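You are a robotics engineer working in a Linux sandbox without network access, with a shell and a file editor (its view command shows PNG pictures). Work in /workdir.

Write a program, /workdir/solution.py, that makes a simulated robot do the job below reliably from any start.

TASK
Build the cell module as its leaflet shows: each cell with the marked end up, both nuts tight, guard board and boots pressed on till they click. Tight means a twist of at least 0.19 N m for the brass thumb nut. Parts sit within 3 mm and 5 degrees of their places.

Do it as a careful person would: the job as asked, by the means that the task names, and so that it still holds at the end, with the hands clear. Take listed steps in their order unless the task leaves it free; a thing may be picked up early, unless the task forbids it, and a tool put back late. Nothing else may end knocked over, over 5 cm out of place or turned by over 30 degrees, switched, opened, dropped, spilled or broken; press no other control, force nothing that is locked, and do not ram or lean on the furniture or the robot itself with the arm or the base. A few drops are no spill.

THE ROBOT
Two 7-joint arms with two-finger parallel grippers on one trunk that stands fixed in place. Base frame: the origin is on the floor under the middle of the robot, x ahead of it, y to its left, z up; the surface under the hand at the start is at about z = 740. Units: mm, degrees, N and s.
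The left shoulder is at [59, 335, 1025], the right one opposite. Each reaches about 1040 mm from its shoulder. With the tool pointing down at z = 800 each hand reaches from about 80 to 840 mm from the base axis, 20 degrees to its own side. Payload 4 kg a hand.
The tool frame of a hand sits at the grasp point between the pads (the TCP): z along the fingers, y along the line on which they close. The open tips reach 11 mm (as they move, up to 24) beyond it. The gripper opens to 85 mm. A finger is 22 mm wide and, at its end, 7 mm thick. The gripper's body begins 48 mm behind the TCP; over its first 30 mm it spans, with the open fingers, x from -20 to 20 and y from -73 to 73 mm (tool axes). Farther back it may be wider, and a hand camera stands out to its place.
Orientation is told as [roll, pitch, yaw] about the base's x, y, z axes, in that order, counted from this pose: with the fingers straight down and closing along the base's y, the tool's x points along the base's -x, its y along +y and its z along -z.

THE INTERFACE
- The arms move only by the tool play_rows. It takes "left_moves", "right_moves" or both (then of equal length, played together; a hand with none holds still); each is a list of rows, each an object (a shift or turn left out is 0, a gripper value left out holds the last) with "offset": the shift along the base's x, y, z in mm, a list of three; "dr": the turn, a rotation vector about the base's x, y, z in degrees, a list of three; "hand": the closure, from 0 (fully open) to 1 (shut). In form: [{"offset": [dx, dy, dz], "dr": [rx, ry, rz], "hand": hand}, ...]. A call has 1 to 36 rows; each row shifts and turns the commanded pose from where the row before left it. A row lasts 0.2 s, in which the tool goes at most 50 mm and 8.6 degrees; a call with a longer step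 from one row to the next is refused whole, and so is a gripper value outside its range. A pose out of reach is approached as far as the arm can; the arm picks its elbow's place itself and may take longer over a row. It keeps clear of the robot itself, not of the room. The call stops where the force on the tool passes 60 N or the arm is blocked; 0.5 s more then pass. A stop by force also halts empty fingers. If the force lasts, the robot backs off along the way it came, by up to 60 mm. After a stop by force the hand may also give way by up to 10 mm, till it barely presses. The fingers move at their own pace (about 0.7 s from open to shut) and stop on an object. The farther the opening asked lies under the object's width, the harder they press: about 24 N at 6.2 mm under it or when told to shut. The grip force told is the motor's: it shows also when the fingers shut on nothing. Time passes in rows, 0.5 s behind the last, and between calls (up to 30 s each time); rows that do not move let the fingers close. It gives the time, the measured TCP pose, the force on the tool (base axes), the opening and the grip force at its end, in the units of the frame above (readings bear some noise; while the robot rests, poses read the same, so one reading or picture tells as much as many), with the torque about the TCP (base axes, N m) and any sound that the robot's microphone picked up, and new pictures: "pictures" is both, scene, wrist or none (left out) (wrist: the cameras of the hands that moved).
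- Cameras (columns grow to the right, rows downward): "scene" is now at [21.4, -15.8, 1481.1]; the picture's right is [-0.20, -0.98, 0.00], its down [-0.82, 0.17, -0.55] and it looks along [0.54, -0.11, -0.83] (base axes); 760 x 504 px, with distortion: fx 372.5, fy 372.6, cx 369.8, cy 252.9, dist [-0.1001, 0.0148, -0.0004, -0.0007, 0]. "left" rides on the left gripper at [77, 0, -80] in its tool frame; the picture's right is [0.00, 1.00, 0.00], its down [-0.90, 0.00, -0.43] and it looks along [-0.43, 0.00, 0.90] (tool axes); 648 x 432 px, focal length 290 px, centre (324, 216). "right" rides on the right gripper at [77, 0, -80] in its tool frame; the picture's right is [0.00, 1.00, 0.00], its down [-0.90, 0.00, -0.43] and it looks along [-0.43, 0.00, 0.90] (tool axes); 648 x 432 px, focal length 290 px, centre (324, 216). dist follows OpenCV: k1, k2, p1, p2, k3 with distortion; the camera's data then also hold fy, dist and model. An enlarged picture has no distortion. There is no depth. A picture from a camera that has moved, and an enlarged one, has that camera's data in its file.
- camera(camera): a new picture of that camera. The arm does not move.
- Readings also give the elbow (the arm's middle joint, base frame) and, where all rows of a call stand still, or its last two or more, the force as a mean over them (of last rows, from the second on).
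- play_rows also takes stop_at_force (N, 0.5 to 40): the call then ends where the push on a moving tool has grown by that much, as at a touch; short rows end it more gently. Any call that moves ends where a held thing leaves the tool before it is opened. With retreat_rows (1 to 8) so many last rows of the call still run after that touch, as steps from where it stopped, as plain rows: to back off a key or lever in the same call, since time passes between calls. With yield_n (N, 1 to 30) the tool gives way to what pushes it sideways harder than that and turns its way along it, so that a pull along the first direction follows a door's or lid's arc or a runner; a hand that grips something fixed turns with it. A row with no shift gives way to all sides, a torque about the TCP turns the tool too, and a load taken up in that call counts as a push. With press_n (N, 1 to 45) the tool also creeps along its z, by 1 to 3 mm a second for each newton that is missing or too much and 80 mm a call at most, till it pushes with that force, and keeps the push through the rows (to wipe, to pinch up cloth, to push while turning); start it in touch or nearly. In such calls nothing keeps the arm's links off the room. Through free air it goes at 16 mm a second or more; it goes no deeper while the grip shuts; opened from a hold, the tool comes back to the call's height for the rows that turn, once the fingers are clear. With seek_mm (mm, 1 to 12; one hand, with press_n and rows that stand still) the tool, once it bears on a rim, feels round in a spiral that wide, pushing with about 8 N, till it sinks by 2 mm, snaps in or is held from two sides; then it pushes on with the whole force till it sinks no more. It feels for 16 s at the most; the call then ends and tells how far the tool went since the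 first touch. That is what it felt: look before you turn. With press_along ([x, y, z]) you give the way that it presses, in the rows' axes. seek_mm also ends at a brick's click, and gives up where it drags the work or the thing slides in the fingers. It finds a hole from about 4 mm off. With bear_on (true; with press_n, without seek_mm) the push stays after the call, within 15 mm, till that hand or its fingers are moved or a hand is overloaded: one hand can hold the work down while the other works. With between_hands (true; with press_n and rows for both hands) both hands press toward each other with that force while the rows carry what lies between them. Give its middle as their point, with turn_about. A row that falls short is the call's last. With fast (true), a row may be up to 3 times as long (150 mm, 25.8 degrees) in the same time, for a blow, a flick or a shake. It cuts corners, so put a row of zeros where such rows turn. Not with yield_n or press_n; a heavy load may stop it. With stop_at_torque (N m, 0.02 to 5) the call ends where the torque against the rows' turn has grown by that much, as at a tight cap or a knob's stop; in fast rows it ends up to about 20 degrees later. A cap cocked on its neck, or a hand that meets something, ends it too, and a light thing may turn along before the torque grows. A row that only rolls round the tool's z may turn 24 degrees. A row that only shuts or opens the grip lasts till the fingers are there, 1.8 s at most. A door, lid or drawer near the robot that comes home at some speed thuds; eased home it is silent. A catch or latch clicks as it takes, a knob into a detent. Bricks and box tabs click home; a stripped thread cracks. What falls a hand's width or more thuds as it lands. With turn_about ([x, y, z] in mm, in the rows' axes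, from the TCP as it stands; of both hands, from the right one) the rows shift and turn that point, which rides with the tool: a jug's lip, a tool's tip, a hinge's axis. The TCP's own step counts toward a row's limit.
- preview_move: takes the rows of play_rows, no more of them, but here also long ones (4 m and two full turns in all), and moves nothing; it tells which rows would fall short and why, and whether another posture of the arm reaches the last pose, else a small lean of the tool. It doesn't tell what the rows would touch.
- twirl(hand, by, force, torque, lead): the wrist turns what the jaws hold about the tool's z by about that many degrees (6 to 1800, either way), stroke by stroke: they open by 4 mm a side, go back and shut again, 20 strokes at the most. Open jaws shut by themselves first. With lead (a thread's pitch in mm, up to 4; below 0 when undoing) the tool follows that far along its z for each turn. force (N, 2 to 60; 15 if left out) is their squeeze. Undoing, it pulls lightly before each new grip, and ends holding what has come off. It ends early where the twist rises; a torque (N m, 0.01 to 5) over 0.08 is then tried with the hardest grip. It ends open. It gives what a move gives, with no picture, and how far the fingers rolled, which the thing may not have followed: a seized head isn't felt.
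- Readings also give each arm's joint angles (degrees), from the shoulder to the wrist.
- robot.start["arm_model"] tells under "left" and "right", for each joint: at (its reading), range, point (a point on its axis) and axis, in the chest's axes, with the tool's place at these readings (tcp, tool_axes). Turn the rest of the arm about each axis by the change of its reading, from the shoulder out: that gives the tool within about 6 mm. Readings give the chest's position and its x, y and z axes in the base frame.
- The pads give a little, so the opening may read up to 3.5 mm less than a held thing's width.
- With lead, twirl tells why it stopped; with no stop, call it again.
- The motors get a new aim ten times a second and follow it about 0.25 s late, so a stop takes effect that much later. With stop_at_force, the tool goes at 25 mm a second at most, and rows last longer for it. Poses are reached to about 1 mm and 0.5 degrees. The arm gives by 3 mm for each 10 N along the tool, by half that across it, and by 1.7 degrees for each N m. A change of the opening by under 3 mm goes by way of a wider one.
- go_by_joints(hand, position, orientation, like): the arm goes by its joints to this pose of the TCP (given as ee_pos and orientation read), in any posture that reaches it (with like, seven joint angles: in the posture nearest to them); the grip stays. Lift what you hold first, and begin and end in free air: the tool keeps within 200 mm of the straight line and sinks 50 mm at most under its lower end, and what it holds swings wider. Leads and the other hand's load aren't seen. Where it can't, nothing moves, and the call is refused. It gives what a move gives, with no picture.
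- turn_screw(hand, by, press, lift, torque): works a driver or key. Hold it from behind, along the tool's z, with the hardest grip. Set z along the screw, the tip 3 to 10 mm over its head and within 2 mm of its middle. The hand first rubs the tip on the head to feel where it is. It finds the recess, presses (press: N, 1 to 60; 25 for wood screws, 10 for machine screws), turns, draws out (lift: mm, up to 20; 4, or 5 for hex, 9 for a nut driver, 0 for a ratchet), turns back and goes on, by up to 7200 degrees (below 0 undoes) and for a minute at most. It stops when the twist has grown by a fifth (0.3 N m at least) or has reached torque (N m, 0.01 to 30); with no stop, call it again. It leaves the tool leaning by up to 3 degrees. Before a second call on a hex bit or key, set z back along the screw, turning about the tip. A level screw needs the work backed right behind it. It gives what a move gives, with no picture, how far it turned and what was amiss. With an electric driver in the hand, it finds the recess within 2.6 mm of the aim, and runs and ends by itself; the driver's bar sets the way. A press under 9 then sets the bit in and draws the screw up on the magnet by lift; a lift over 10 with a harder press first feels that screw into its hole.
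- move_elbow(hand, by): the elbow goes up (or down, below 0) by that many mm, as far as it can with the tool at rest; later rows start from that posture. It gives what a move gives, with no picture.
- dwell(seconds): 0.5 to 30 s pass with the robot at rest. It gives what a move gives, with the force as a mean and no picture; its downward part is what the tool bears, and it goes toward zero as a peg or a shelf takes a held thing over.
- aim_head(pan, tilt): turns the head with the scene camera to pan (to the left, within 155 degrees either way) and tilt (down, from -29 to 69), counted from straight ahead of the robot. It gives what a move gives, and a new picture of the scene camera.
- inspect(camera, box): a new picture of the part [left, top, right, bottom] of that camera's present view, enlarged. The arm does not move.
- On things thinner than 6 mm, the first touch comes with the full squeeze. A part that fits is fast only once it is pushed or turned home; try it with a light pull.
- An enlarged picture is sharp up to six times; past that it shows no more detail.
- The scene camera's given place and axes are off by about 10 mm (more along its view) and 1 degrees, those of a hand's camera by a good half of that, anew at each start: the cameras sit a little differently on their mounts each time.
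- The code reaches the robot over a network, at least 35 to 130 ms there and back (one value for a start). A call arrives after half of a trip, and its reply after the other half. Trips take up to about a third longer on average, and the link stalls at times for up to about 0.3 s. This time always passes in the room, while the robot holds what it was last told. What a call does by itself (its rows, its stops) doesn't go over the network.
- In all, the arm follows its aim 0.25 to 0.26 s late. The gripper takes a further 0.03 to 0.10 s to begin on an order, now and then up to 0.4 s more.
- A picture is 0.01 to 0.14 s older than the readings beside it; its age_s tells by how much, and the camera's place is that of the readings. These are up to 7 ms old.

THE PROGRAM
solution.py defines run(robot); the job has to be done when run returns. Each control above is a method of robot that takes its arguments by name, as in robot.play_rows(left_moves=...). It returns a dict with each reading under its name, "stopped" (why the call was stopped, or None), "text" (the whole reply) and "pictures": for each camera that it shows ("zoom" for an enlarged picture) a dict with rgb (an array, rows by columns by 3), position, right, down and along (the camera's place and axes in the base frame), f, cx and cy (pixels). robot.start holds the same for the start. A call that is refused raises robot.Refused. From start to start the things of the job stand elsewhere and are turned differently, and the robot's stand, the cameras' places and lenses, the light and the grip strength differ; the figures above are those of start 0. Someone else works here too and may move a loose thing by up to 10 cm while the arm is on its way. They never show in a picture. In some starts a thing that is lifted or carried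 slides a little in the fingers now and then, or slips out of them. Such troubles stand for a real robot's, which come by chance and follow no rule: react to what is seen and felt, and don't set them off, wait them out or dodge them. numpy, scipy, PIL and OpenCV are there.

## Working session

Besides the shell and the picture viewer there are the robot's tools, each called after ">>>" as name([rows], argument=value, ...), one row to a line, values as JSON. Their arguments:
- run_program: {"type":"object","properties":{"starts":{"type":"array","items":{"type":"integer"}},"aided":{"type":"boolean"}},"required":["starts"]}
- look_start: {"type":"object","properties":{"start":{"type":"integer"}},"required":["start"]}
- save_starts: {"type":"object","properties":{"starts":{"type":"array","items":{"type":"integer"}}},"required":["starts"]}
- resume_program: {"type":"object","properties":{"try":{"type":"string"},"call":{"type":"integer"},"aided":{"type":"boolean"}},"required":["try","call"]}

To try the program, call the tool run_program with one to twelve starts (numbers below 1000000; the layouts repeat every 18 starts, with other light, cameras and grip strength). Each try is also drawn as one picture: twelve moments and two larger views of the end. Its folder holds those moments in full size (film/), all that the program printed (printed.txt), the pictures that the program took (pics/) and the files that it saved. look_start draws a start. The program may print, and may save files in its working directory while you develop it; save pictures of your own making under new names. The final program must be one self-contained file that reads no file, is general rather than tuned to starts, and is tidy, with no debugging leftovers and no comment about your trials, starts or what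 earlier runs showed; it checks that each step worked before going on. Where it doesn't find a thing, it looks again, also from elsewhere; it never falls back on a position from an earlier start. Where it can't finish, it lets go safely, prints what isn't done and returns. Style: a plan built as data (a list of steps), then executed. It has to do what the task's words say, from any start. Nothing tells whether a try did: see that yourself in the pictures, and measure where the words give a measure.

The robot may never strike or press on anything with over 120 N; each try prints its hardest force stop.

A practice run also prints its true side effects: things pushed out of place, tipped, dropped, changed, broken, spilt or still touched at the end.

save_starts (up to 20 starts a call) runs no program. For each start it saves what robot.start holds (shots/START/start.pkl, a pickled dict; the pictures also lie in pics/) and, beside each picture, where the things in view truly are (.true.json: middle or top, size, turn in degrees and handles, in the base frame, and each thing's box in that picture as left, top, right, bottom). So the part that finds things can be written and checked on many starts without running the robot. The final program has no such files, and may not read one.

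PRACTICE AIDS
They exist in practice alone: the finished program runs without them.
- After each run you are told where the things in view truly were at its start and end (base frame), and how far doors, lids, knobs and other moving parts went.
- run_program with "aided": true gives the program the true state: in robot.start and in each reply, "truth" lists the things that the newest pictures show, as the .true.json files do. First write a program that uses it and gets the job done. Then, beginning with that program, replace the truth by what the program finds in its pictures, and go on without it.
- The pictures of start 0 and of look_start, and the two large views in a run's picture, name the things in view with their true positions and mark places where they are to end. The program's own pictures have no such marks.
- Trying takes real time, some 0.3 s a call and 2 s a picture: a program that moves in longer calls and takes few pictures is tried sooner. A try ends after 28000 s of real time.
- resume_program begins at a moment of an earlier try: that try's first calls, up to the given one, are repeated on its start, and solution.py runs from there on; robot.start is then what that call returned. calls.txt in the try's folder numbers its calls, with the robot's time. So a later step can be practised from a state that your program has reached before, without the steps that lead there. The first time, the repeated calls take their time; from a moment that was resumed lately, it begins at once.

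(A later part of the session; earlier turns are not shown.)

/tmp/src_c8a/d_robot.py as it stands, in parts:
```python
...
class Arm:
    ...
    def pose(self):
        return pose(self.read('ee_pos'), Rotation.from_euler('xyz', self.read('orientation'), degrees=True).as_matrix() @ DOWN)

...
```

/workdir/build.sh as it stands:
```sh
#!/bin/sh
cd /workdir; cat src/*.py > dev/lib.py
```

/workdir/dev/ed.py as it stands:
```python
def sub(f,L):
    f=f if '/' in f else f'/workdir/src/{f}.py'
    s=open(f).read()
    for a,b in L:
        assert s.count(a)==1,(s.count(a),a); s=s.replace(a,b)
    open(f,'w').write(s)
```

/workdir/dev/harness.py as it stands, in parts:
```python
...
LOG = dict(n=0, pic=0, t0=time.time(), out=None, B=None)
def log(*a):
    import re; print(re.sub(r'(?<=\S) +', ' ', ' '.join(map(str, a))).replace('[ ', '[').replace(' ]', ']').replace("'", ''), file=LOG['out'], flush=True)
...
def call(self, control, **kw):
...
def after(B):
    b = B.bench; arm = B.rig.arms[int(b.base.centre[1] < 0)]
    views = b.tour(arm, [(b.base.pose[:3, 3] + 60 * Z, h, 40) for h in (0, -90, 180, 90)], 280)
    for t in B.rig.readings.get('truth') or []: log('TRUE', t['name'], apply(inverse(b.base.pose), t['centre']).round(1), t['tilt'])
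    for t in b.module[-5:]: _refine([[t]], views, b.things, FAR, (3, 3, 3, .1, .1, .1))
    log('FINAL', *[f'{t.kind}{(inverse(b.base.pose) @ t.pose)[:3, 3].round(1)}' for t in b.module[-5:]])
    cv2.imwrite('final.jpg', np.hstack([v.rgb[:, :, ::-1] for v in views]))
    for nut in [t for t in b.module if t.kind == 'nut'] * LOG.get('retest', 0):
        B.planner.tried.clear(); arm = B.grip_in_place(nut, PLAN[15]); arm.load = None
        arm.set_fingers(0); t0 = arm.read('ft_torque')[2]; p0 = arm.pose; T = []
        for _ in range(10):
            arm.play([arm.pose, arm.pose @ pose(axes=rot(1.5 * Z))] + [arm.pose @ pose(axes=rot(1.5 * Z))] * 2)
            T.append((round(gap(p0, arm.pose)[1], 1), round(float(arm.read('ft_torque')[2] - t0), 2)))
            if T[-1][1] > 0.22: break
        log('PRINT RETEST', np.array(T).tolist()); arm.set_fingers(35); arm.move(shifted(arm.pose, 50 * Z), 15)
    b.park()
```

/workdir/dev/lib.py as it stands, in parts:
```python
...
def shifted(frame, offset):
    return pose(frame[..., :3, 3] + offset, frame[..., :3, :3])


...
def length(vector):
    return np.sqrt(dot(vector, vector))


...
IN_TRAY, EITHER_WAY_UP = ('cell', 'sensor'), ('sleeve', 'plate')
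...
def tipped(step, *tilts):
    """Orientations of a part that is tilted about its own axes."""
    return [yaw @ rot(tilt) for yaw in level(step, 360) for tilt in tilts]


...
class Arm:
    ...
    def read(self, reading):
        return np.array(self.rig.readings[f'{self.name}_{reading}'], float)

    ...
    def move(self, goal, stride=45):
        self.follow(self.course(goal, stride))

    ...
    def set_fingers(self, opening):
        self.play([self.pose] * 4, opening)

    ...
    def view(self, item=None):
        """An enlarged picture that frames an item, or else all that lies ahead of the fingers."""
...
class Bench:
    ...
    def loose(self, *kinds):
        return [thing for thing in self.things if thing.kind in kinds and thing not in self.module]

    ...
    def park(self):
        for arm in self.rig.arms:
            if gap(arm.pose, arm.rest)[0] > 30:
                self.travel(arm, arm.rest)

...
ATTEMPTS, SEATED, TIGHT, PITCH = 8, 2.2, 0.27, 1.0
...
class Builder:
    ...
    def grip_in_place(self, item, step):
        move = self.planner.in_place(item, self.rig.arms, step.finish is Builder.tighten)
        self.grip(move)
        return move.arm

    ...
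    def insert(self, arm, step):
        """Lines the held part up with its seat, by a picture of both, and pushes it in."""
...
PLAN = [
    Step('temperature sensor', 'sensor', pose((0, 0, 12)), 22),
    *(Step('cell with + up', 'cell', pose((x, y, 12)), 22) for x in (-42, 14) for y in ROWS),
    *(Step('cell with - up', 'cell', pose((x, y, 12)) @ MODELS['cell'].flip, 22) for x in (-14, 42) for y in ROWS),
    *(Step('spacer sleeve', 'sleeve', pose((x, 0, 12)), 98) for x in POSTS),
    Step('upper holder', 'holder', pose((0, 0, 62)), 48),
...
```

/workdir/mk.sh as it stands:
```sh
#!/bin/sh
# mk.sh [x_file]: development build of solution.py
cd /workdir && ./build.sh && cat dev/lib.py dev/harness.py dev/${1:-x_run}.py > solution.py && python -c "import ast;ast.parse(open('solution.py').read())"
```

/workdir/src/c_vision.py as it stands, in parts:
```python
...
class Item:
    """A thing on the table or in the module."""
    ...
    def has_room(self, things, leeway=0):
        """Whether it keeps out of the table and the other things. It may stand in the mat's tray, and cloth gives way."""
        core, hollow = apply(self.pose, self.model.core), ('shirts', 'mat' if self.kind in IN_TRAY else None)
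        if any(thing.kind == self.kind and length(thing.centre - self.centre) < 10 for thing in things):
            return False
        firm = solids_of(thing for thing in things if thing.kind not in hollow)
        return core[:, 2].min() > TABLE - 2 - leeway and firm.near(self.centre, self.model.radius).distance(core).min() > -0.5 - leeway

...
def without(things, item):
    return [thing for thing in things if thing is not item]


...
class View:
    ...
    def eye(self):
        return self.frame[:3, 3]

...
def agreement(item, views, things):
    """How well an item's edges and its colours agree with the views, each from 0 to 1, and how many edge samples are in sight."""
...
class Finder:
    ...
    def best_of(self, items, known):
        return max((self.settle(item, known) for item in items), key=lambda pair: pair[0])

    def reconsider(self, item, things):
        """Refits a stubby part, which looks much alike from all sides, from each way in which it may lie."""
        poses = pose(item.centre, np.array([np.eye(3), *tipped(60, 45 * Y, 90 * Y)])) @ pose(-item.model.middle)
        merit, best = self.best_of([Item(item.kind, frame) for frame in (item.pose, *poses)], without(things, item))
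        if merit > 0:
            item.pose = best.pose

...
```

```bash
cd /workdir; W=150 ./lg 027_start104 4 5 | grep -B7 "PRINT.*slipped" | grep "^  #"; cat src/f_grips.py
```

```text
  #166 t389 l 6 [1.1 -2.1 -27.] {stop_at_force: 6} F [-0.5 -0.7 0.3] w30.7 
  #167 t390 l 1 [0.4 1.3 -0.9] {stop_at_force: 6} F [0.2 0.5 0.] w30.7 
  #168 t391 l 1 [-0.5 -0.3 1.1] {stop_at_force: 6} F [-0.3 0. -0.2] w30.7 
  #169 t392 l 3 [0. 0. 0.] F [0.1 -0.2 0.2] w20.7 
  #170 t394 l 5 [0. 0. 25.] F [0. -0.2 -0.7] w20.7 L[-151. 242.6 36.2][-55. -35. -55.] 
  #171 t396 l 18 [-15.9 -142.1 67.3] F [0.8 -0.2 0.2] w12.1 L[-135.1 221. 104.3][-69. -20.9 -69.] [-28. 37. -43. 104. 24. 59. -8.] STOP stopped in row
  #172 t397 l 3 [0. 0. 0.] F [0.1 -0.1 -0.1] w20.9 
  #188 t468 l 6 [-0.1 0.5 -26.9] {stop_at_force: 6} F [-0.5 -0.6 -0.5] w30.9 
  #189 t469 l 6 [-0.5 -2.2 -27.4] {stop_at_force: 6} F [0.5 0. 0.] w30.9 
  #190 t471 l 3 [0. 0. 0.] F [0. 0. -0.2] w20.8 
  #191 t472 l 5 [0. 0. 25.] F [-0.2 0.4 -0.5] w20.8 L[-122.8 262. 44.8][-55.1 -33.9 -54.8] 
  #192 t475 l 18 [-47.4 -139.2 65.4] F [0.4 -0.8 0.3] w11.7 L[-110.6 231.2 109.6][-71.8 -17.3 -71.8] [-33. 41. -56. 104. 37. 61. -18.] STOP stopped in
  #193 t476 l 3 [0. 0. 0.] F [0. 0.1 0.] w21.0 
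  #208 t543 l 6 [1.4 0.6 -26.4] {stop_at_force: 6} F [0.3 -0.3 -0.2] w30.5 
  #209 t545 l 6 [-1.1 -0.9 -28.7] {stop_at_force: 6} F [0.3 -0.2 -0.1] w30.5 
  #210 t545 l 1 [-0. 1.6 -0.9] {stop_at_force: 6} F [-0.4 -0.3 0.5] w30.5 
  #211 t547 l 3 [0. 0. 0.] F [0.1 0.1 0.1] w21.1 
  #212 t548 l 5 [0. 0. 25.] F [0. 0.2 -0.8] w21.1 L[45.7 350.3 94.5][-2.6 -0.5 -144.6] 
  #213 t555 l 28 [-265.3 -66.2 61.3] F [-0.1 0.5 1.1] w11.5 L[-128.5 162.9 138.4][-24.5 -65.5 -24.5] [-34. 50. -58. 94. 18. 77. -55.] STOP stopped in 
  #214 t556 l 3 [0. 0. 0.] F [0. -0. -0.2] w20.8 
  #249 t681 r 6 [-0.7 0.2 -27.4] {stop_at_force: 6} F [0.8 0. 0.6] w31.7 
  #250 t683 r 6 [-0.4 -2.1 -28.6] {stop_at_force: 6} F [-0.2 0.3 -0.2] w31.7 
  #251 t685 r 9 [0. 0. 0.] {press_n: 8} F [-0.9 -0.9 6.9] w31.7 
  #252 t687 r 3 [0. 0. 0.] F [-0.8 2.3 7.6] w20.9 
  #253 t688 r 5 [0. 0. 25.] F [-0.6 -0. 1.] w11.7 L[-67.6 176.6 34.1][-42.4 -47. -28.7] 
  #254 t690 r 3 [0. 0. 0.] F [-0.1 -0. 0.3] w20.7 

# ---------------------------------------------------------------- grips

Hold = namedtuple('Hold', 'height turn width bites cost', defaults=[0])
ACROSS, ALONG, ENDWISE = 0 * Z, 90 * Z, 90 * X
BOOT_HOLDS = [Hold(10, ACROSS, 18, (5, 2, -1)), Hold(10, ENDWISE, 20, (7, 4), 20)]
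HOLDS = {
    'sensor': [Hold(35, ACROSS, 12, (4, 2, 0, -1, -2)), Hold(9, ACROSS, 7, (4, 2, 0), 20), Hold(23, ENDWISE, 46, (4, 2), 20)],
    'cell': [*(Hold(height, ACROSS, 21, (6, 3, 0, -3)) for height in (55, 15)), Hold(35, ENDWISE, 70, (6, 2, -2), 20)],
    'sleeve': [*(Hold(height, ACROSS, 16, (5, 2, 0, -2)) for height in (39, 11)), Hold(25, ENDWISE, 50, (5, 2), 20)],
    'holder': [Hold(6, ACROSS, 72, (4, 2.5)), Hold(20, ALONG, 34, (7, 5, 4, 3), 25), Hold(6, ENDWISE, 12, (-22,), 25)],
    'plate': [Hold(1, ACROSS, 56, (4, 2.5, 1, -1)), Hold(1, ALONG, 48, (4, 2.5, 1, -1), 3)],
    'cover': [Hold(22, ACROSS, 54, (7, 4)), Hold(31, ALONG, 30, (4, 2.5, 1.5, 0.5), 25), Hold(17.5, ENDWISE, 17, (-15,), 25)],
    'nut': [Hold(9, ACROSS, 25, (6, 3, 0)), Hold(7, ENDWISE, 14, (8, 4), 20)],
    'board': [Hold(14, ACROSS, 30, (3,)), Hold(14, ALONG, 44, (3, 1), 15), Hold(9, ALONG, 56, (5, 2), 30),
              Hold(9, ACROSS, 34, (5, 2), 30)],
    'red boot': BOOT_HOLDS,
    'black boot': BOOT_HOLDS,
}
FIRM_DEPTH, HOVER = 6, 55
EASY, DETOUR, BLIND, HANDOVER = 60, 25, 25, 160
MEETING, STROKE = (540, 0, 1020), 36
ROOMS = ((1, -0.7, 30), (2, 1, 12), (4, 2, 4), (7, 2, 0))
Grip = namedtuple('Grip', 'tool width depth cost')
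Move = namedtuple('Move', 'cost arm item grip pick place goal', defaults=[None] * 6)


@lru_cache
def grips(kind):
    """The ways to hold a part, best first: the tool's pose in its frame, leaning about the line on which the fingers close.

    The finger tips are rounded, so a shallow grip must lean and bite with the pads' corners.
    """
    model, found = MODELS[kind], []
    across, back = np.mgrid[-11:11.1:0.5, 0:24:0.5].reshape(2, -1)
    for hold, lean in itertools.product(HOLDS[kind], sorted(range(-180, 180, 6), key=abs)):
        hand, tip = Solids.union([gripper(hold.width + 2).solids, WRIST.solids]), tip_reach(hold.width)
        pad = np.column_stack([across, np.full_like(back, hold.width / 2 - 0.02), tip - back])
        for rank, bite in enumerate(() if lean and model.round and hold.turn is ENDWISE else hold.bites):
            tool = pose(hold.height * Z, rot(hold.turn) @ rot(lean * Y) @ DOWN) @ pose((bite - tip) * Z)
            depth = np.minimum(11 - np.abs(across), back)[model.solids.distance(apply(tool, pad)) < 0].max(initial=0)
            clear = hand.distance(apply(inverse(tool), np.vstack([model.hull, model.skin]))).min() > 0
            if clear and depth > (1 if 10 < lean % 90 < 80 else 3.9):
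                found.append(Grip(tool, hold.width, depth, hold.cost + 3 * rank + 3 * max(FIRM_DEPTH - depth, 0) ** 2))
    return sorted(found, key=cost_of)


def cost_of(option):
    return option.cost


def symmetries(kind):
    """The turns that leave a part as it was."""
    model = MODELS[kind]
    spins = pose(axes=rot(np.arange(0, 360, 10 if model.round else 180)[:, None] * Z))
    return np.vstack([spins, spins @ model.flip]) if kind in EITHER_WAY_UP else spins


def standing(kind, like):
    """The orientations in which a part can be stood on the table, with the same end up as in a pose."""
    yaws = [] if kind == 'sensor' else level(180 if MODELS[kind].round else 30)
    return [yaw @ rot(180 * X * (like[2, 2] < -0.5)) for yaw in yaws]


def lying(kind):
    return tipped(60, 90 * X) if MODELS[kind].round else []


def way_out(tool):
    """The direction nearest to straight up that runs along the pads."""
    across = tool[:3, 1]
    return unit(Z - across * across[2])


def awkwardness(arm, tools):
    """The cost of tool poses by the arm's posture and the tool's lean; infinite where they cannot be."""
    strain, lean = arm.strain(tools), angle(tools[:, :3, 2], -Z)
    crossing, slant = np.maximum(-arm.side * tools[:, 1, 3], 0), np.abs(tools[:, 2, 1])
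    cost = 25 * strain ** 2 + lean / 4 + (crossing / 80) ** 2 + 10 * slant
    return np.where((strain < 1) & (lean < 62) & (slant < 0.65) & (crossing < 280), cost, np.inf)


def tightness(tool, width, play, relief):
    """The cost of the lack of room and of sight for a hand whose fingers open by a play; infinite where it has no room."""
    opened = gripper(width + play)
    points = apply(tool, np.vstack([gripper(width).hull, opened.hull, opened.skin, WRIST.hull, WRIST.skin[::2]]))
    if abs(tool[2, 1]) > 0.1:
        points = np.vstack([points + way_out(tool) * lift for lift in (0, 20, 45)])
    cost = np.inf
    for margin, headroom, penalty in ROOMS:
        if relief.headroom(points, margin) < headroom:
            break
        cost = penalty
    tip, eye = apply(tool, tip_reach(width) * Z), (tool @ CAMERA_MOUNT)[:3, 3] + HOVER * way_out(tool)
    return cost + BLIND * (relief.headroom(np.linspace(tip, eye, 40)[10:]) < 0)


class Planner:
    """Chooses the part, the arm and the grip, and shuns the tool poses that were tried already."""

    def __init__(self, bench):
        self.bench, self.tried = bench, []

    def best_pose(self, tools, costs, width, play, relief, limit):
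        """The least cost among some tool poses if it is under a limit, and which pose has it."""
        for tried in self.tried:
            costs = costs + 30 * (np.abs(tools - tried) < [0.4, 0.4, 0.4, 15]).all(axis=(1, 2))
        best = np.inf, costs.argmin()
        for index in np.argsort(costs):
            if costs[index] >= min(limit, best[0]):
                break
            best = min(best, (costs[index] + tightness(tools[index], width, play, relief), index), key=lambda pair: pair[0])
        return best

    def direct(self, item, goal, relief, straight=False, arms=None):
        """The easiest way to take an item to a goal in one grip; straight asks for the tool along the item's axis."""
        best, alike = Move(np.inf), symmetries(item.kind)
        for grip, arm in itertools.product(grips(item.kind), arms or self.bench.rig.arms):
            if grip.cost >= best.cost or straight and grip.tool[2, 2] > -0.999:
                continue
            turns, spare = alike @ grip.tool, best.cost - grip.cost
            picks, places = awkwardness(arm, item.pose @ turns), awkwardness(arm, goal @ turns)
            if picks.min() + places.min() >= spare:
                continue
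            picking, pick = self.best_pose(item.pose @ turns, picks, grip.width, PICK_PLAY, relief, spare - places.min())
            if picking < spare:
                placing, place = self.best_pose(goal @ turns, places, grip.width, RELEASE_PLAY, relief, spare - picking)
                best = min(best, Move(grip.cost + picking + placing, arm, item, grip, turns[pick], turns[place], goal), key=cost_of)
        return best

    def in_place(self, item, arms, straight=False):
        """The easiest way to grip an item that is to stay where it is."""
        move = self.direct(item, item.pose, self.bench.relief(item), straight, arms)
        if move.arm is None:
            raise Trouble(f'there is no way to reach the {item.kind}')
        return move._replace(place=move.pick)

    def detours(self, item, relief, orientations, goal, straight):
        """Moves to free places, at the cost of going on from there to the goal or to another free place."""
        for place, drop in itertools.product(self.bench.free_places(item, orientations, relief), (0, 6)):
            move = self.direct(item, shifted(place, drop * Z), relief)
            if move.arm:
                moved = Item(item.kind, place)
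                costs = [self.direct(moved, goal, relief, straight).cost]
                if stance_of(place) == 'lying':
                    ends = self.bench.free_places(item, standing(item.kind, goal), relief)
                    costs += [self.direct(moved, end, relief).cost + EASY for end in ends]
                yield move._replace(cost=move.cost + DETOUR + 7 * drop + min(costs), goal=place)

    def meeting(self, giver, item, in_hand, width):
        """The easiest pose in which to offer a held item with its top to the other hand, and how that takes it."""
        taker, best = next(arm for arm in self.bench.rig.arms if arm is not giver), Move(np.inf)
        offers = pose(MEETING, rot(90 * giver.side * X) @ level(15, 360)) @ pose(-item.model.middle)
        giving, holder = giver.strain(offers @ inverse(in_hand)), gripper(width).solids.moved(inverse(in_hand))
        for grip, turn in itertools.product(grips(item.kind), symmetries(item.kind)):
            tool = turn @ grip.tool
            if tool[2, 2] < -0.999 and grip.cost < best.cost:
                strain = np.maximum(giving, taker.strain(offers @ tool))
                room = holder.distance(apply(line(tool, 40 * Z, 10), gripper(grip.width).hull)).min()
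                if strain.min() < 0.8 and room > 1:
                    cost = grip.cost + 25 * strain.min() + 40 / room
                    best = min(best, Move(cost, taker, item, grip, tool, tool, offers[strain.argmin()]), key=cost_of)
        return best

    def handovers(self, item, relief):
        """Ways to pick up an item so that the other hand can take it by its top."""
        for arm in self.bench.rig.arms:
            move = self.direct(item, item.pose, relief, arms=[arm])
            if move.arm:
                onward = self.meeting(arm, item, inverse(move.pick), move.grip.width)
                yield move._replace(cost=move.cost + HANDOVER + onward.cost, place=move.pick, goal=None)

    def route(self, items, goal, straight):
        """The first move of the easiest way to get one of the items to a goal; one without a goal begins a handover."""
        reliefs = {item: self.bench.relief(item) for item in items}
        moves = [Move(np.inf)] + [self.direct(item, goal, reliefs[item], straight) for item in items]
        if min(map(cost_of, moves)) > EASY:
            for item in items:
                moves += self.detours(item, reliefs[item], standing(item.kind, goal), goal, straight)
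        if min(map(cost_of, moves)) > HANDOVER:
            for item in items:
                moves += self.detours(item, reliefs[item], lying(item.kind), goal, straight)
                if item.kind not in IN_TRAY + EITHER_WAY_UP and item.pose[2, 2] < 0.7:
                    moves += self.handovers(item, reliefs[item])
        return min(moves, key=cost_of)

    def resting_place(self, arm):
        """Where the held part is easiest to set down; by preference where it came from."""
        item, relief, alike = arm.load, self.bench.relief(arm.load), symmetries(arm.load.kind)
        places = [arm.origin, *self.bench.free_places(item, standing(item.kind, arm.origin) + lying(item.kind), relief)]
        places = (np.array(places)[:, None] @ alike).reshape(-1, 4, 4)
        tools = arm.holding_at(places)
        costs = awkwardness(arm, tools) + EASY * (np.arange(len(places)) >= len(alike))
        index = self.best_pose(shifted(tools, 3 * Z), costs, arm.width, RELEASE_PLAY, relief, np.inf)[1]
        self.tried.append(tools[index])
        return places[index]

    def drag(self, item):
        """How to draw an item with a finger tip to where it has more room: the arm, its tool's pose and the stroke."""
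        others, relief = solids_of(self.bench.things, item), self.bench.relief(item)
        skin, strokes = apply(item.pose, item.model.skin), STROKE * ring(1, 0.5)
        crowding = sum(np.clip(relief.under(skin + part * strokes[:, None], margin) - skin[:, 2].min(), 0, 25).mean(axis=1)
                       for part, margin in ((0.2, 1), (0.5, 4), (1, 15)))
        tops = skin[(item.model.normals @ item.pose[2, :3] > 0.6) & ~item.solids.hides(skin, 5000 * Z + item.centre)]
        tops = np.random.default_rng(len(self.tried)).permutation(tops)[:16]
        axes = np.array([tilt @ DOWN @ yaw for tilt in (np.eye(3), *rot(25 * ring(1, 1))) for yaw in level(30, 360)])
        tools = (pose(tops[:, None] + 3 * Z, axes) @ pose(-tip_reach(0) * Z)).reshape(-1, 4, 4)
        aside = np.repeat(length((tops - item.centre)[:, :2]), len(axes))
        for stroke in strokes[np.argsort(crowding + 8 * unit(strokes) @ item.pose[:3, 2])][:6]:
            swept = Relief(Solids.union(others.moved(pose(-part * stroke)) for part in (0, 0.3, 0.6, 1)))
            found = {arm: self.best_pose(tools, awkwardness(arm, tools) + aside, 0, 0, swept, 120) for arm in self.bench.rig.arms}
            arm = min(found, key=found.get)
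            if found[arm][0] < np.inf:
                self.tried.append(tools[found[arm][1]])
                return arm, self.tried[-1], stroke
        raise Trouble(f'there is no way to reach the {item.kind}')
```

```bash
cd /workdir; cat > /tmp/e2.py <<'E'
import sys; sys.path.insert(0,'/workdir/dev')
from ed import sub
sub('c_vision',[
("""        poses = pose(item.centre, np.array([np.eye(3), *tipped(60, 45 * Y, 90 * Y)])) @ pose(-item.model.middle)
        merit, best = self.best_of([Item(item.kind, frame) for frame in (item.pose, *poses)], without(things, item))
        if merit > 0:
            item.pose = best.pose
""","""        poses = pose(item.centre, np.array([np.eye(3), *tipped(60, 45 * Y, 90 * Y)])) @ pose(-item.model.middle)
        merit, best = self.best_of([Item(item.kind, frame) for frame in poses], without(things, item))
        if merit > 1.15 * quality(item, self.views, things):
            item.pose = best.pose
"""),
("""def quality(item, views, things):
    return np.prod(agreement(item, views, things)[:2])
""","""def quality(item, views, things):
    return np.prod(agreement(item, views, things)[:2]) * (1 + 0.05 * item.pose[2, 2])
"""),
("return quality(item, self.views, known) * (1 + 0.05 * item.pose[2, 2]) * item.has_room(known), item","return quality(item, self.views, known) * item.has_room(known), item"),
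])
sub('b_models',[("IN_TRAY, EITHER_WAY_UP = ('cell', 'sensor'), ('sleeve', 'plate')","IN_TRAY, EITHER_WAY_UP, STUBBY = ('cell', 'sensor'), ('sleeve', 'plate'), ('nut', 'red boot', 'black boot')")])
sub('e_bench',[("""        views = finder.views
        if self.module and finder""","""        views, trusted = finder.views, without(self.things, suspect)
        if self.module and finder"""),
("""            self.things += found
        self.module =""","""            self.things += found
        for item in self.loose(*STUBBY):
            if item not in trusted:
                finder.reconsider(item, self.things)
        self.module =""")])
sub('g_job',[("= 8, 2.2, 0.27","= 14, 2.2, 0.27")])
E
python /tmp/e2.py; grep -n "quality(" src/*.py; ./build.sh; cat src/d_robot.py; cat dev/det.py
```

```text
src/c_vision.py:277:def quality(item, views, things):
src/c_vision.py:393:        return quality(item, self.views, known) * item.has_room(known), item
src/c_vision.py:402:        if merit > 1.15 * quality(item, self.views, things):
# ---------------------------------------------------------------- the robot

DOWN = np.diag([-1.0, 1, -1])
FOCAL, HALF_PICTURE, WIDE_BOX = 290, np.array([324, 216]), (122, 0, 527, 270)
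WIDE_SIGHT = CAMERA_MOUNT @ pose(axes=rot(15.6 * X))
PICK_PLAY, RELEASE_PLAY = 10, 5
REST_JOINTS = [-30, 20, -10, 80, 0, 80, 110]
WRIST = Model(None, 7, [rod(82, -145, -97), rod(102, -360, -137), box(29, 40, -126, -80, None, -41.5),
                        box(41, 36, -121, -79, None, 82.5), box(38, 36, -131, -97, None, 54), box(49, 98, -175, -137, None, 56.5)])


def tip_reach(opening):
    """How far the finger tips reach beyond the TCP."""
    return np.sqrt(57.15 ** 2 - (opening / 2 - 4.8) ** 2) - 33


@lru_cache
def gripper(opening):
    """The palm and the fingers with their links, in the tool's frame."""
    pad, tip = opening / 2, tip_reach(opening)
    elbow = min(57 + 0.6 * pad, 71)
    blocks = [(22, pad, pad + 7.5, tip - 38, tip), (15, pad + 7.5, pad + 14, tip - 38, tip - 6.5),
              (28, pad, pad + 21.5, tip - 55, tip - 38), (28, pad + 21.5, (pad + 31 + elbow) / 2, tip - 70, tip - 43),
              (39, (pad + 6) / 2, pad + 15, tip - 70, tip - 40), (39, 0, elbow, -100, min(tip - 70, -50))]
    return Model(None, 4, [box(across, outer - inner, back, front, None, 0, side * (inner + outer) / 2)
                           for across, inner, outer, back, front in blocks for side in (-1, 1)])


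def line(start, offset, stride):
    """Poses from a start to an offset from it, at most a stride apart."""
    return shifted(start, np.linspace(0, 1, int(length(offset) / stride) + 2)[:, None] * offset)


class Trouble(Exception):
    """A step did not go as planned."""


class Rig:
    """The robot's controls and its newest readings."""

    def __init__(self, robot):
        self.robot, self.readings, self.sounds = robot, dict(robot.start), []
        self.head, self.camera = np.add(self.readings['chest position'], (20, 0, 455)), Camera()
        self.arms = [Arm(self, 'left', 1), Arm(self, 'right', -1)]
        self.cameras = [self.camera, *(arm.camera for arm in self.arms)]

    def call(self, control, **arguments):
        try:
            reply = getattr(self.robot, control)(**arguments)
        except self.robot.Refused as refusal:
            raise Trouble(f'{control} was refused: {refusal}') from None
        self.readings.update(reply)
        self.sounds += re.findall('snap|click|pop', str(reply.get('heard')))
        return reply

    @property
    def latched(self):
        """Whether a catch was heard to take, and not to let go again."""
        return bool(self.sounds) and self.sounds[-1] != 'pop'

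    def zoom(self, camera, box):
        return self.call('inspect', camera=camera, box=[int(side) for side in box])['pictures']['zoom']

    def overview(self, pan, tilt, boxes):
        self.call('aim_head', pan=float(pan), tilt=float(tilt))
        return [View(self.camera, self.zoom('scene', box)) for box in boxes]


class Arm:
    """One arm with its gripper and camera."""

    def __init__(self, rig, name, side):
        self.rig, self.name, self.side = rig, name, side
        self.camera = Camera()
        self.load = self.width = self.in_hand = self.origin = None
        model = rig.readings['arm_model'][name]
        joints = np.array([*model['point'][1::2], model['tcp']])
        self.shoulder = joints[0] + rig.readings['chest position']
        self.upper, self.fore, self.hand = length(np.diff(joints, axis=0))
        self.rest = pose(self.shoulder + (390, side * 170, 40), rot(side * 90 * Z) @ DOWN)

    def read(self, reading):
        return np.array(self.rig.readings[f'{self.name}_{reading}'], float)

    @property
    def pose(self):
        return pose(self.read('ee_pos'), Rotation.from_euler('xyz', self.read('orientation'), degrees=True).as_matrix() @ DOWN)

    @property
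    def opening(self):
        return float(self.read('opening'))

    @property
    def roll(self):
        """The last joint's angle; the two arms count it in mirrored ways."""
        return -self.side * self.read('joint angles')[6]

    @property
    def is_wound_up(self):
        """Whether the shoulder or the wrist has flipped over, from where a joint would soon run into its end."""
        joints = self.read('joint angles')
        return min(joints[1], joints[5]) < -8 or abs(joints[2]) > 100

    def posture(self, tool):
        """With the elbow up: the stretch of the arm, the bend and the roll of the wrist, and the slope of the upper arm."""
        along = tool[..., :3, 2]
        span = tool[..., :3, 3] - self.hand * along - self.shoulder
        stretch, ahead = length(span), unit(span)
        foot = np.clip((self.upper ** 2 + stretch ** 2 - self.fore ** 2) / (2 * stretch), 0, self.upper)[..., None]
        elbow = ahead * foot + np.cross(ahead, unit(np.cross(Z, ahead))) * np.sqrt(self.upper ** 2 - foot ** 2)
        forearm = span - elbow
        roll = np.degrees(np.arctan2(dot(forearm, tool[..., :3, 1]), dot(forearm, tool[..., :3, 0])))
        return stretch, angle(forearm, along), roll, 90 - angle(ahead, Z) + angle(ahead, elbow)

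    def strain(self, tool):
        """0 for an easy posture, 1 and more for one that is too near a joint's limit."""
        stretch, bend, roll, slope = self.posture(tool)
        return np.maximum.reduce([0 * bend, (stretch - 670) / 52, (350 - stretch) / 70, (bend - 98) / 14,
                                  (45 - bend) / 22, (np.abs(roll) - 120) / 35, (slope - 70) / 14])

    def within_reach(self, tools):
        """The poses, drawn toward the shoulder where the arm would be stretched out."""
        inward = unit((self.shoulder - tools[:, :3, 3]) * (1, 1, 0))
        return shifted(tools, inward * np.maximum(self.posture(tools)[0] - 724, 0)[:, None])

    @property
    def outline(self):
        """Points all over the hand and what it holds, in the tool's frame."""
        load = [apply(self.in_hand, self.load.model.hull)] if self.load else []
        return np.vstack([gripper(round(self.opening)).hull, WRIST.hull, *load])

    def course(self, goal, stride=45):
        """The tool's poses from here to the goal, a row apart, rolling the way that the wrist allows."""
        start = self.pose
        lean = swing(start[:3, 2], goal[:3, 2])
        twist = rotvec((lean @ start[:3, :3]).T @ goal[:3, :3])[2]
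        if gap(start, goal)[1] > 15:
            twist += 360 * np.round((self.roll - self.posture(goal)[2] - twist) / 360)
        count = int(max(gap(start, goal)[0] / stride, (length(rotvec(lean)) + abs(twist)) / 8.3)) + 1
        part = np.linspace(0, 1, count + 1)[:, None]
        return pose(start[:3, 3] + part * (goal - start)[:3, 3], rot(part * rotvec(lean)) @ start[:3, :3] @ rot(part * twist * Z))

    def play(self, poses, opening=None, **options):
        """Plays the steps between the poses and returns the reply."""
        grip = {} if opening is None else {'hand': float(np.clip(1 - opening / 85, 0, 1))}
        rows = [{'offset': (b - a)[:3, 3].tolist(), 'dr': rotvec(b[:3, :3] @ a[:3, :3].T).tolist(), **grip}
                for a, b in zip(poses, poses[1:])]
        for first in range(0, len(rows), 36):
            reply = self.rig.call('play_rows', **{f'{self.name}_moves': rows[first:first + 36]}, **options)
            self.follow_load()
            if reply['stopped']:
                break
        return reply

    def follow_load(self):
        if self.load:
            self.load.pose = self.pose @ self.in_hand
            if self.opening < self.width - 6:
                lost, self.load = self.load, None
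                self.set_fingers(self.width)
                raise Trouble(f'the {lost.kind} slipped out of the fingers')

    def follow(self, poses, opening=None):
        """Goes through free air along the poses and comes to rest at the last one."""
        for tolerance in (20, 10, 5):
            stopped = self.play([*poses, poses[-1], poses[-1]], opening)['stopped']
            distance, turn = gap(self.pose, poses[-1])
            if stopped or distance > tolerance or turn > tolerance:
                raise Trouble(f"the {self.name} arm fell short by {distance:.0f} mm ({stopped or 'out of reach'})")
            if distance < 4 and turn < 2:
                return
            poses = self.course(poses[-1])

    def move(self, goal, stride=45):
        self.follow(self.course(goal, stride))

    def unwind(self):
        """Goes high up and, if the robot finds a way, by the joints to the resting pose."""
        self.play(line(self.pose, max((self.rest - self.pose)[2, 3], 0) * Z, 35))
        orientation = Rotation.from_matrix(self.rest[:3, :3] @ DOWN).as_euler('xyz', degrees=True)
        with suppress(Trouble):
            self.rig.call('go_by_joints', hand=self.name, position=self.rest[:3, 3].tolist(),
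                          orientation=orientation.tolist(), like=REST_JOINTS)
        self.follow_load()

    def approach(self, goal, tolerance):
        """Goes slowly to a pose among other things, and gives up where it touches them twice."""
        touches = 0
        for _ in range(4):
            if gap(goal, self.pose)[0] > tolerance and touches < 2:
                touches += bool(self.play(self.course(goal, 5), stop_at_force=6)['stopped'])
        if gap(goal, self.pose)[0] > tolerance + 2:
            raise Trouble(f'the {self.name} hand has met something')

    def press(self, direction, force, seconds, **options):
        """Creeps along a direction till it pushes with a force, having given way to any push from the side."""
        push = self.read('mean force')
        eased = shifted(self.pose, 0.2 * (push - direction * (push @ direction)) * (length(np.cross(push, direction)) > 1.5))
        return self.play([self.pose] + [eased] * int(np.clip(seconds / 0.2, 4, 36)), press_n=force, press_along=direction.tolist(), **options)

    def set_fingers(self, opening):
        self.play([self.pose] * 4, opening)

    def take(self, item, width):
        """Shuts the fingers on an item."""
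        self.set_fingers(width - 9)
        if not -4.5 < self.opening - width < 3:
            self.set_fingers(width + PICK_PLAY)
            raise Trouble(f'the fingers did not get hold of the {item.kind}')
        self.load, self.width, self.origin, self.in_hand = item, width, item.pose, inverse(self.pose) @ item.pose

    def holding_at(self, place):
        """The tool's pose with which the held part is at a place."""
        return place @ inverse(self.in_hand)

    def let_go(self, way):
        """Stops pushing, opens the fingers a little and draws back."""
        self.load = None
        self.play([self.pose, shifted(self.pose, 0.2 * self.read('mean force'))])
        self.set_fingers(self.width + RELEASE_PLAY)
        self.move(shifted(self.pose, 60 * way), 15)

    def view(self, item=None):
        """An enlarged picture that frames an item, or else all that lies ahead of the fingers."""
        mount, box = self.pose @ CAMERA_MOUNT, WIDE_BOX
        if item:
            local = apply(inverse(mount) @ item.pose, item.model.hull)
            pixels = np.clip(FOCAL * local[:, :2] / np.maximum(local[:, 2:], 1), -HALF_PICTURE, HALF_PICTURE)
            half = HALF_PICTURE * np.clip((np.ptp(pixels, axis=0) / HALF_PICTURE).max() / 2 + 0.15, 0.3, 1)
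            middle = np.clip((pixels.min(axis=0) + pixels.max(axis=0)) / 2 + HALF_PICTURE, half, 2 * HALF_PICTURE - half)
            box = *(middle - half), *(middle + half)
        return View(self.camera, self.rig.zoom(self.name, box), mount, gripper(round(self.opening)).solids.moved(self.pose))

    def viewpoints(self, target, heading, slant, distance):
        """Tool poses from which the camera looks at a target; first those that are easy and nearest to the wanted direction."""
        tilts = [(a, b, 0) for a, b in itertools.product(range(-48, 49, 8), repeat=2) if np.hypot(a, b) < 50]
        axes = (rot(tilts)[:, None] @ DOWN @ rot(np.arange(0, 360, 15)[:, None] * Z)).reshape(-1, 3, 3)
        tools = pose(target - distance * axes[:, :, 2], axes) @ inverse(WIDE_SIGHT)
        strain, lean = self.strain(tools), angle(tools[:, :3, 2], -Z)
        miss = angle(axes[:, :, 2], rot(heading * Z) @ rot(-slant * Y) @ -Z)
        order = np.argsort(3 * miss + 20 * strain + lean + np.abs(self.posture(tools)[2] - self.roll) / 20)
        return tools[order[(strain[order] < 0.8) & (lean[order] < 45)]]


from util import *
from multiprocessing import Pool
def job(s):
    V,cams,mid,T=load(s,False); out=[]; t0=time.time()
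    F=Finder(V,mid+[-35,0,0],np.array([355,420])); known=[]
    for k in ('mat','base','cover','holder','cell','plate','nut'): known+=F.find(k,KIT[k].count,known,['upright'])
    for _ in range(2): refine([[i] for i in known],V,known,cameras=list(cams.values()))
    known=[]
    pickle.dump({n:c.correction for n,c in cams.items()},open(f'/workdir/dev/cache/cal{s}b.pkl','wb'))
    F=Finder(V,mid+[-35,0,0],np.array([355,420])); t1=time.time()
    for kind in KIT:
        n=KIT[kind].count-sum(i.kind==kind for i in known)
        if n: known+=F.find(kind,n,known)
        if kind=='mat':
            if not known: return f'{s} NO MAT'
            m=known[-1].pose; m=pose((*m[:2,3],TABLE),swing(m[:3,2],Z)@m[:3,:3])
            S=[Item(k,m@p) for k,p in SURROUNDINGS.items()]; refine([[i] for i in S],V,S,FAR,SLIDING); known+=S
    t2=time.time()
    for kind in KIT:
        K=[i for i in known if i.kind==kind]
        tt=[t_ for t_ in T if KIND.get(t_['name'])==kind]
        err=max([min([length(it.centre-t_['centre']) for it in K]+[99]) for t_ in tt]+[0])
        out.append(f"{kind[:3]}{min([quality(i,V,known) for i in K]+[1])*100:.0f}"+(f" ERR{err:.0f}" if err>2.5 else '')+(' MISSING' if len(K)<KIT[kind].count else ''))
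    pickle.dump([(i.kind,i.pose) for i in known],open(f'/workdir/dev/cache/items{s}.pkl','wb'))
    return f'{s} {t1-t0:.0f}+{t2-t1:.0f}s '+' '.join(out)
if __name__=='__main__':
    for r in Pool(2,maxtasksperchild=1).imap(job,[int(a) for a in sys.argv[1:]]): print(r,flush=True)
```

```bash
cd /workdir; ls runs/027_start84 | grep -v "^fit\|^stock\|^state"; cat runs/027_start84/*.txt | grep -i "nut" | grep -v "fit\|MOVE" | cut -c1-300 | head -20; grep -n "twirl" runs/027_start84/out.txt | cut -c1-330
```

```text
calls.txt
film
film.png
final.jpg
out.txt
pics
printed.txt
solution.py
nut [560.81 -269.66 752.8] [-1.14 2.1 5.45]
nut [618.27 -70.72 752.89] [-2.16 0.17 78.8]
STEP 15 thumb nut
STEP 16 thumb nut
PRINT thumb nut: the nut slipped out of the fingers
STOCK 454 5 gone [nut[558. -270. 772.]18] new [nut[562. -270. 753.]3] missing [] 
PRINT thumb nut: the nut is no longer where it was
STOCK 468 5 gone [nut[559. -273. 750.]6] new [nut[621. -297. 753.]5] missing [] 
FINAL nut[-72.3 0.4 99.5] nut[71.8 0.4 99.5] board[-0.8 -0.2 103.7] red boot[100.9 -25.8 16.2] black boot[-101.9 -25.5 15.5]
508:  #419 t897 r twirl {by: 540, torque: 0.27, lead: 1.0} F [0.2 -0.2 -0.4] w37.7 {fingers rolled: 540.0, strokes: 4}
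513:  #422 t943 r twirl {by: 540, torque: 0.27, lead: 1.0} F [0. -0.2 -0.1] w37.7 {fingers rolled: 540.0, strokes: 4}
518:  #425 t989 r twirl {by: 540, torque: 0.27, lead: 1.0} F [0.1 -0.3 -0.1] w37.3 {fingers rolled: 540.0, strokes: 4}
523:  #428 t1034 r twirl {by: 540, torque: 0.27, lead: 1.0} F [0. -0.1 -0.1] w35.2 {fingers rolled: 540.0, strokes: 4}
528:  #431 t1058 r twirl {by: 540, torque: 0.27, lead: 1.0} F [-0.1 -0.2 0.1] w35.2 STOP the twist at the wrist rose to the torque asked for {fingers rolled: 43.0, strokes: 3}
586:  #483 t1195 r twirl {by: 540, torque: 0.27, lead: 1.0} F [-0. -0.2 -0.2] w35.4 {fingers rolled: 540.0, strokes: 4}
591:  #486 t1240 r twirl {by: 540, torque: 0.27, lead: 1.0} F [0.1 0. -0.] w35.4 {fingers rolled: 540.0, strokes: 4}
596:  #489 t1286 r twirl {by: 540, torque: 0.27, lead: 1.0} F [0. 0.1 0.] w35.4 {fingers rolled: 540.0, strokes: 4}
601:  #492 t1331 r twirl {by: 540, torque: 0.27, lead: 1.0} F [0.1 -0.2 -0.2] w35.4 {fingers rolled: 540.0, strokes: 4}
606:  #495 t1353 r twirl {by: 540, torque: 0.27, lead: 1.0} F [-0. -0. 0.] w35.4 STOP the twist at the wrist rose to the torque asked for {fingers rolled: 11.0, strokes: 2}
```

```bash
cd /workdir; python - <<'E'
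import sys; sys.path.insert(0,'dev')
s=open('dev/harness.py').read()
i=s.index("    for nut in [t for t in b.module if t.kind == 'nut'] * LOG.get('retest', 0):")
s=s[:i]+'''    for nut in [t for t in b.module if t.kind == 'nut'] * LOG.get('retest', 0):
        B.planner.tried.clear(); arm = B.grip_in_place(nut, PLAN[15]); arm.load = None
        def tell(*a):
            arm.view(b.base)
            log('RETEST', *a, [{k: v for k, v in t.items() if k not in ('box', 'size')} for t in B.rig.readings.get('truth') or [] if 'nut' in t['name'] and length(nut.centre - t['centre']) < 20])
        arm.set_fingers(35); tell('before')
        for q in (0.19, 0.22, 0.27, 0.35, 0.5):
            r = B.rig.call('twirl', hand=arm.name, by=90, torque=q, lead=PITCH); tell(q, r['stopped'], r['fingers rolled'])
        arm.move(shifted(arm.pose, 50 * Z), 15)
    b.park()
'''
open('dev/harness.py','w').write(s)
E
./mk.sh x_retest; cd dev; (ulimit -v 2500000; timeout 560 python det.py 18 21 22 24 25 29 30 31 32 35)
```

```text
18 10+13s mat57 lea62 bas59 cov55 hol80 cel54 pla73 boa55 sen74 nut50 red74 bla67 sle67
21 11+17s mat56 lea62 bas57 cov56 hol72 cel44 pla71 boa49 sen65 nut46 red61 bla58 sle62
22 10+11s mat59 lea61 bas66 cov67 hol82 cel62 pla80 boa63 sen63 nut51 red75 bla65 sle67
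24 10+11s mat58 lea67 bas69 cov61 hol84 cel56 pla80 boa61 sen64 nut55 red74 bla69 sle68
25 10+16s mat59 lea64 bas69 cov53 hol81 cel55 pla76 boa49 sen75 nut51 red75 bla66 sle83
29 10+17s mat59 lea65 bas74 cov60 hol84 cel56 pla78 boa63 sen61 nut59 red75 bla70 sle72
30 11+12s mat54 lea64 bas68 cov69 hol81 cel53 pla77 boa64 sen75 nut58 red75 bla69 sle61
31 11+24s mat60 lea65 bas65 cov61 hol87 cel61 pla82 boa51 sen68 nut50 red62 bla70 sle67
32 10+20s mat62 lea70 bas69 cov73 hol86 cel55 pla82 boa69 sen70 nut61 red79 bla78 sle81
35 10+11s mat54 lea63 bas68 cov56 hol82 cel55 pla79 boa67 sen61 nut58 red72 bla72 sle66
```

>>> run_program(starts=[85,107], aided=true)

```text
start 85: the program ran to its end; ended at 1742 s after 674 calls; force stops 0; side effects: none; picture: runs/028_start85/film.png
truly, at the start (base frame, mm): module base middle [442.0, -21.0, 799.0], turned -156.0 degrees; temperature sensor middle [805.0, 74.0, 763.0], turned -173.0 degrees; teal cell middle [281.0, 145.0, 775.0], turned -82.0 degrees; teal cell middle [599.0, -68.0, 781.0], turned 24.0 degrees; teal cell middle [510.0, 200.0, 781.0], turned -176.0 degrees; teal cell middle [669.0, 255.0, 781.0], turned -129.0 degrees; teal cell middle [563.0, 200.0, 781.0], turned -82.0 degrees; teal cell middle [616.0, 255.0, 781.0], turned -35.0 degrees; teal cell middle [563.0, 255.0, 781.0], turned 12.0 degrees; teal cell middle [669.0, 200.0, 781.0], turned 59.0 degrees; spacer sleeve middle [679.0, -293.0, 765.0], turned -137.0 degrees; spacer sleeve middle [466.0, -251.0, 771.0], turned 126.0 degrees; upper cell holder middle [737.0, 65.0, 760.0], turned -90.0 degrees; copper bus plate middle [635.0, 100.0, 757.0], turned -90.0 degrees; copper bus plate middle [635.0, 15.0, 757.0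], turned -90.0 degrees; clamp cover middle [737.0, -150.0, 764.0], turned -90.0 degrees
truly, at the end (base frame, mm): module base middle [442.0, -21.0, 799.0], turned -156.0 degrees; temperature sensor middle [443.0, -21.0, 779.0], turned 64.0 degrees; teal cell middle [437.0, -46.0, 790.0], turned -156.0 degrees; teal cell middle [472.0, 15.0, 792.0], turned 75.0 degrees; teal cell middle [412.0, -57.0, 789.0], turned -30.0 degrees; teal cell middle [446.0, 4.0, 791.0], turned 91.0 degrees; teal cell middle [420.0, -8.0, 790.0], turned -19.0 degrees; teal cell middle [489.0, -23.0, 792.0], turned 69.0 degrees; teal cell middle [463.0, -35.0, 791.0], turned -24.0 degrees; teal cell middle [395.0, -19.0, 789.0], turned 49.0 degrees; spacer sleeve middle [376.0, -50.0, 778.0], turned -17.0 degrees; upper cell holder middle [441.0, -21.0, 820.0], turned -156.0 degrees; copper bus plate middle [466.0, -10.0, 827.0], turned -155.0 degrees; copper bus plate middle [414.0, -32.0, 826.0], turned -156.0 degrees; clamp cover middle [441.0, -20.0, 835.0], turned 24.0 degrees; brass thumb nut middle [374.0, -50.0, 848.0], turned -42.0 degrees
The module is built.

start 107: the program ran to its end; ended at 1676 s after 663 calls; force stops 0; side effects: none; picture: runs/028_start107/film.png
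truly, at the start (base frame, mm): module base middle [505.0, -41.0, 798.0], turned -73.0 degrees; temperature sensor middle [725.0, 109.0, 769.0], turned -64.0 degrees; teal cell middle [561.0, 231.0, 781.0], turned -30.0 degrees; teal cell middle [683.0, 54.0, 781.0], turned 87.0 degrees; teal cell middle [610.0, 150.0, 781.0], turned -176.0 degrees; teal cell middle [769.0, 205.0, 781.0], turned -129.0 degrees; teal cell middle [667.0, 11.0, 781.0], turned 86.0 degrees; teal cell middle [716.0, 205.0, 781.0], turned -35.0 degrees; teal cell middle [663.0, 205.0, 781.0], turned 12.0 degrees; teal cell middle [769.0, 150.0, 781.0], turned 59.0 degrees; spacer sleeve middle [491.0, -320.0, 765.0], turned -79.0 degrees; spacer sleeve middle [665.0, -237.0, 771.0], turned -139.0 degrees; upper cell holder middle [837.0, 15.0, 760.0], turned -90.0 degrees; copper bus plate middle [735.0, 50.0, 757.0], turned -90.0 degrees; copper bus plate middle [735.0, -35.0, 757.0], turned -90.0 degrees; clamp cover middle [837.0, -200.0, 764.0], turned -90.0 degrees
truly, at the end (base frame, mm): module base middle [504.0, -40.0, 798.0], turned -73.0 degrees; temperature sensor middle [504.0, -40.0, 778.0], turned 10.0 degrees; teal cell middle [472.0, -6.0, 789.0], turned -135.0 degrees; teal cell middle [528.0, -47.0, 791.0], turned -47.0 degrees; teal cell middle [480.0, -33.0, 790.0], turned -168.0 degrees; teal cell middle [496.0, -87.0, 791.0], turned 168.0 degrees; teal cell middle [488.0, -59.0, 790.0], turned -169.0 degrees; teal cell middle [512.0, 6.0, 789.0], turned -47.0 degrees; teal cell middle [520.0, -21.0, 790.0], turned -4.0 degrees; teal cell middle [536.0, -74.0, 791.0], turned -8.0 degrees; spacer sleeve middle [525.0, -109.0, 782.0], turned -98.0 degrees;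 spacer sleeve middle [483.0, 28.0, 778.0], turned -120.0 degrees; upper cell holder middle [504.0, -40.0, 820.0], turned 107.0 degrees; copper bus plate middle [512.0, -67.0, 827.0], turned 106.0 degrees; copper bus plate middle [495.0, -12.0, 825.0], turned -73.0 degrees; clamp cover middle [503.0, -39.0, 835.0], turned -73.0 degrees
The module is built.
```

```bash
cd /workdir; grep -h "RETEST\|PRINT\|FINAL\|CRASH" runs/028_*/out.txt | cut -c1-330; grep -h TRUE runs/028_start85/out.txt | tr '\n' ';'
```

```text
PRINT cell with - up: the cell slipped out of the fingers
PRINT upper holder: the holder is no longer where it was
PRINT bus plate: the plate slipped out of the fingers
PRINT red boot: the red boot slipped out of the fingers
PRINT The module is built.
FINAL nut[-72.4 0.1 99.5] nut[71.9 -0.1 99.4] board[-0.1 -0.6 103.7] red boot[100.7 -26.4 16.4] black boot[-101.3 -25.8 16.6]
RETEST before []
RETEST 0.19 the twist at the wrist rose to the torque asked for 22.0 []
RETEST 0.22 the twist at the wrist rose to the torque asked for 2.0 []
RETEST 0.27 the twist at the wrist rose to the torque asked for 2.0 []
RETEST 0.35 the twist at the wrist rose to the torque asked for 2.0 []
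RETEST 0.5 None 90.0 []
RETEST before []
RETEST 0.19 the twist at the wrist rose to the torque asked for 15.0 []
RETEST 0.22 the twist at the wrist rose to the torque asked for 1.0 []
RETEST 0.27 the twist at the wrist rose to the torque asked for 2.0 []
RETEST 0.35 the twist at the wrist rose to the torque asked for 2.0 []
RETEST 0.5 None 90.0 []
PRINT bus plate: the plate slipped out of the fingers
PRINT The module is built.
FINAL nut[-72.4 0.1 99.3] nut[71.7 0.1 99.7] board[-0.6 -0.2 103.6] red boot[100.8 -26.3 16.9] black boot[-101.5 -25.9 16.1]
RETEST before []
RETEST 0.19 the twist at the wrist rose to the torque asked for 11.0 []
RETEST 0.22 the twist at the wrist rose to the torque asked for 1.0 []
RETEST 0.27 the twist at the wrist rose to the torque asked for 2.0 []
RETEST 0.35 the twist at the wrist rose to the torque asked for 2.0 []
RETEST 0.5 None 90.0 []
RETEST before []
RETEST 0.19 the twist at the wrist rose to the torque asked for 2.0 []
RETEST 0.22 the twist at the wrist rose to the torque asked for 2.0 []
RETEST 0.27 the twist at the wrist rose to the torque asked for 1.0 []
RETEST 0.35 the twist at the wrist rose to the torque asked for 1.0 []
RETEST 0.5 None 90.0 []
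TRUE module base [0.3 0.2 55.2] 2;TRUE temperature sensor [0.1 0.3 35.2] 2;TRUE teal cell [14. 20.4 46.4] 2;TRUE teal cell [-41.8 -21.7 47.1] 2;TRUE teal cell [42.6 20.9 47.3] 178;TRUE teal cell [-14.1 -20.8 47.] 178;TRUE teal cell [14.2 -21.2 47.] 2;TRUE teal cell [-41.6 20.9 46.5] 2;TRUE teal cell [-13.4 20.4 46.5] 178;TRUE teal cell [42.4 -21.7 46.9] 178;TRUE spacer sleeve [72.1 0.2 36.6] 2;TRUE spacer sleeve [-72.1 0.5 36.8] 2;TRUE upper cell holder [0.5 0.1 76.2] 2;TRUE copper bus plate [-27.4 -0.7 82.3] 2;TRUE copper bus plate [28.2 -1.2 83.2] 2;TRUE clamp cover [-0.4 -0.6 91.2] 2;
```

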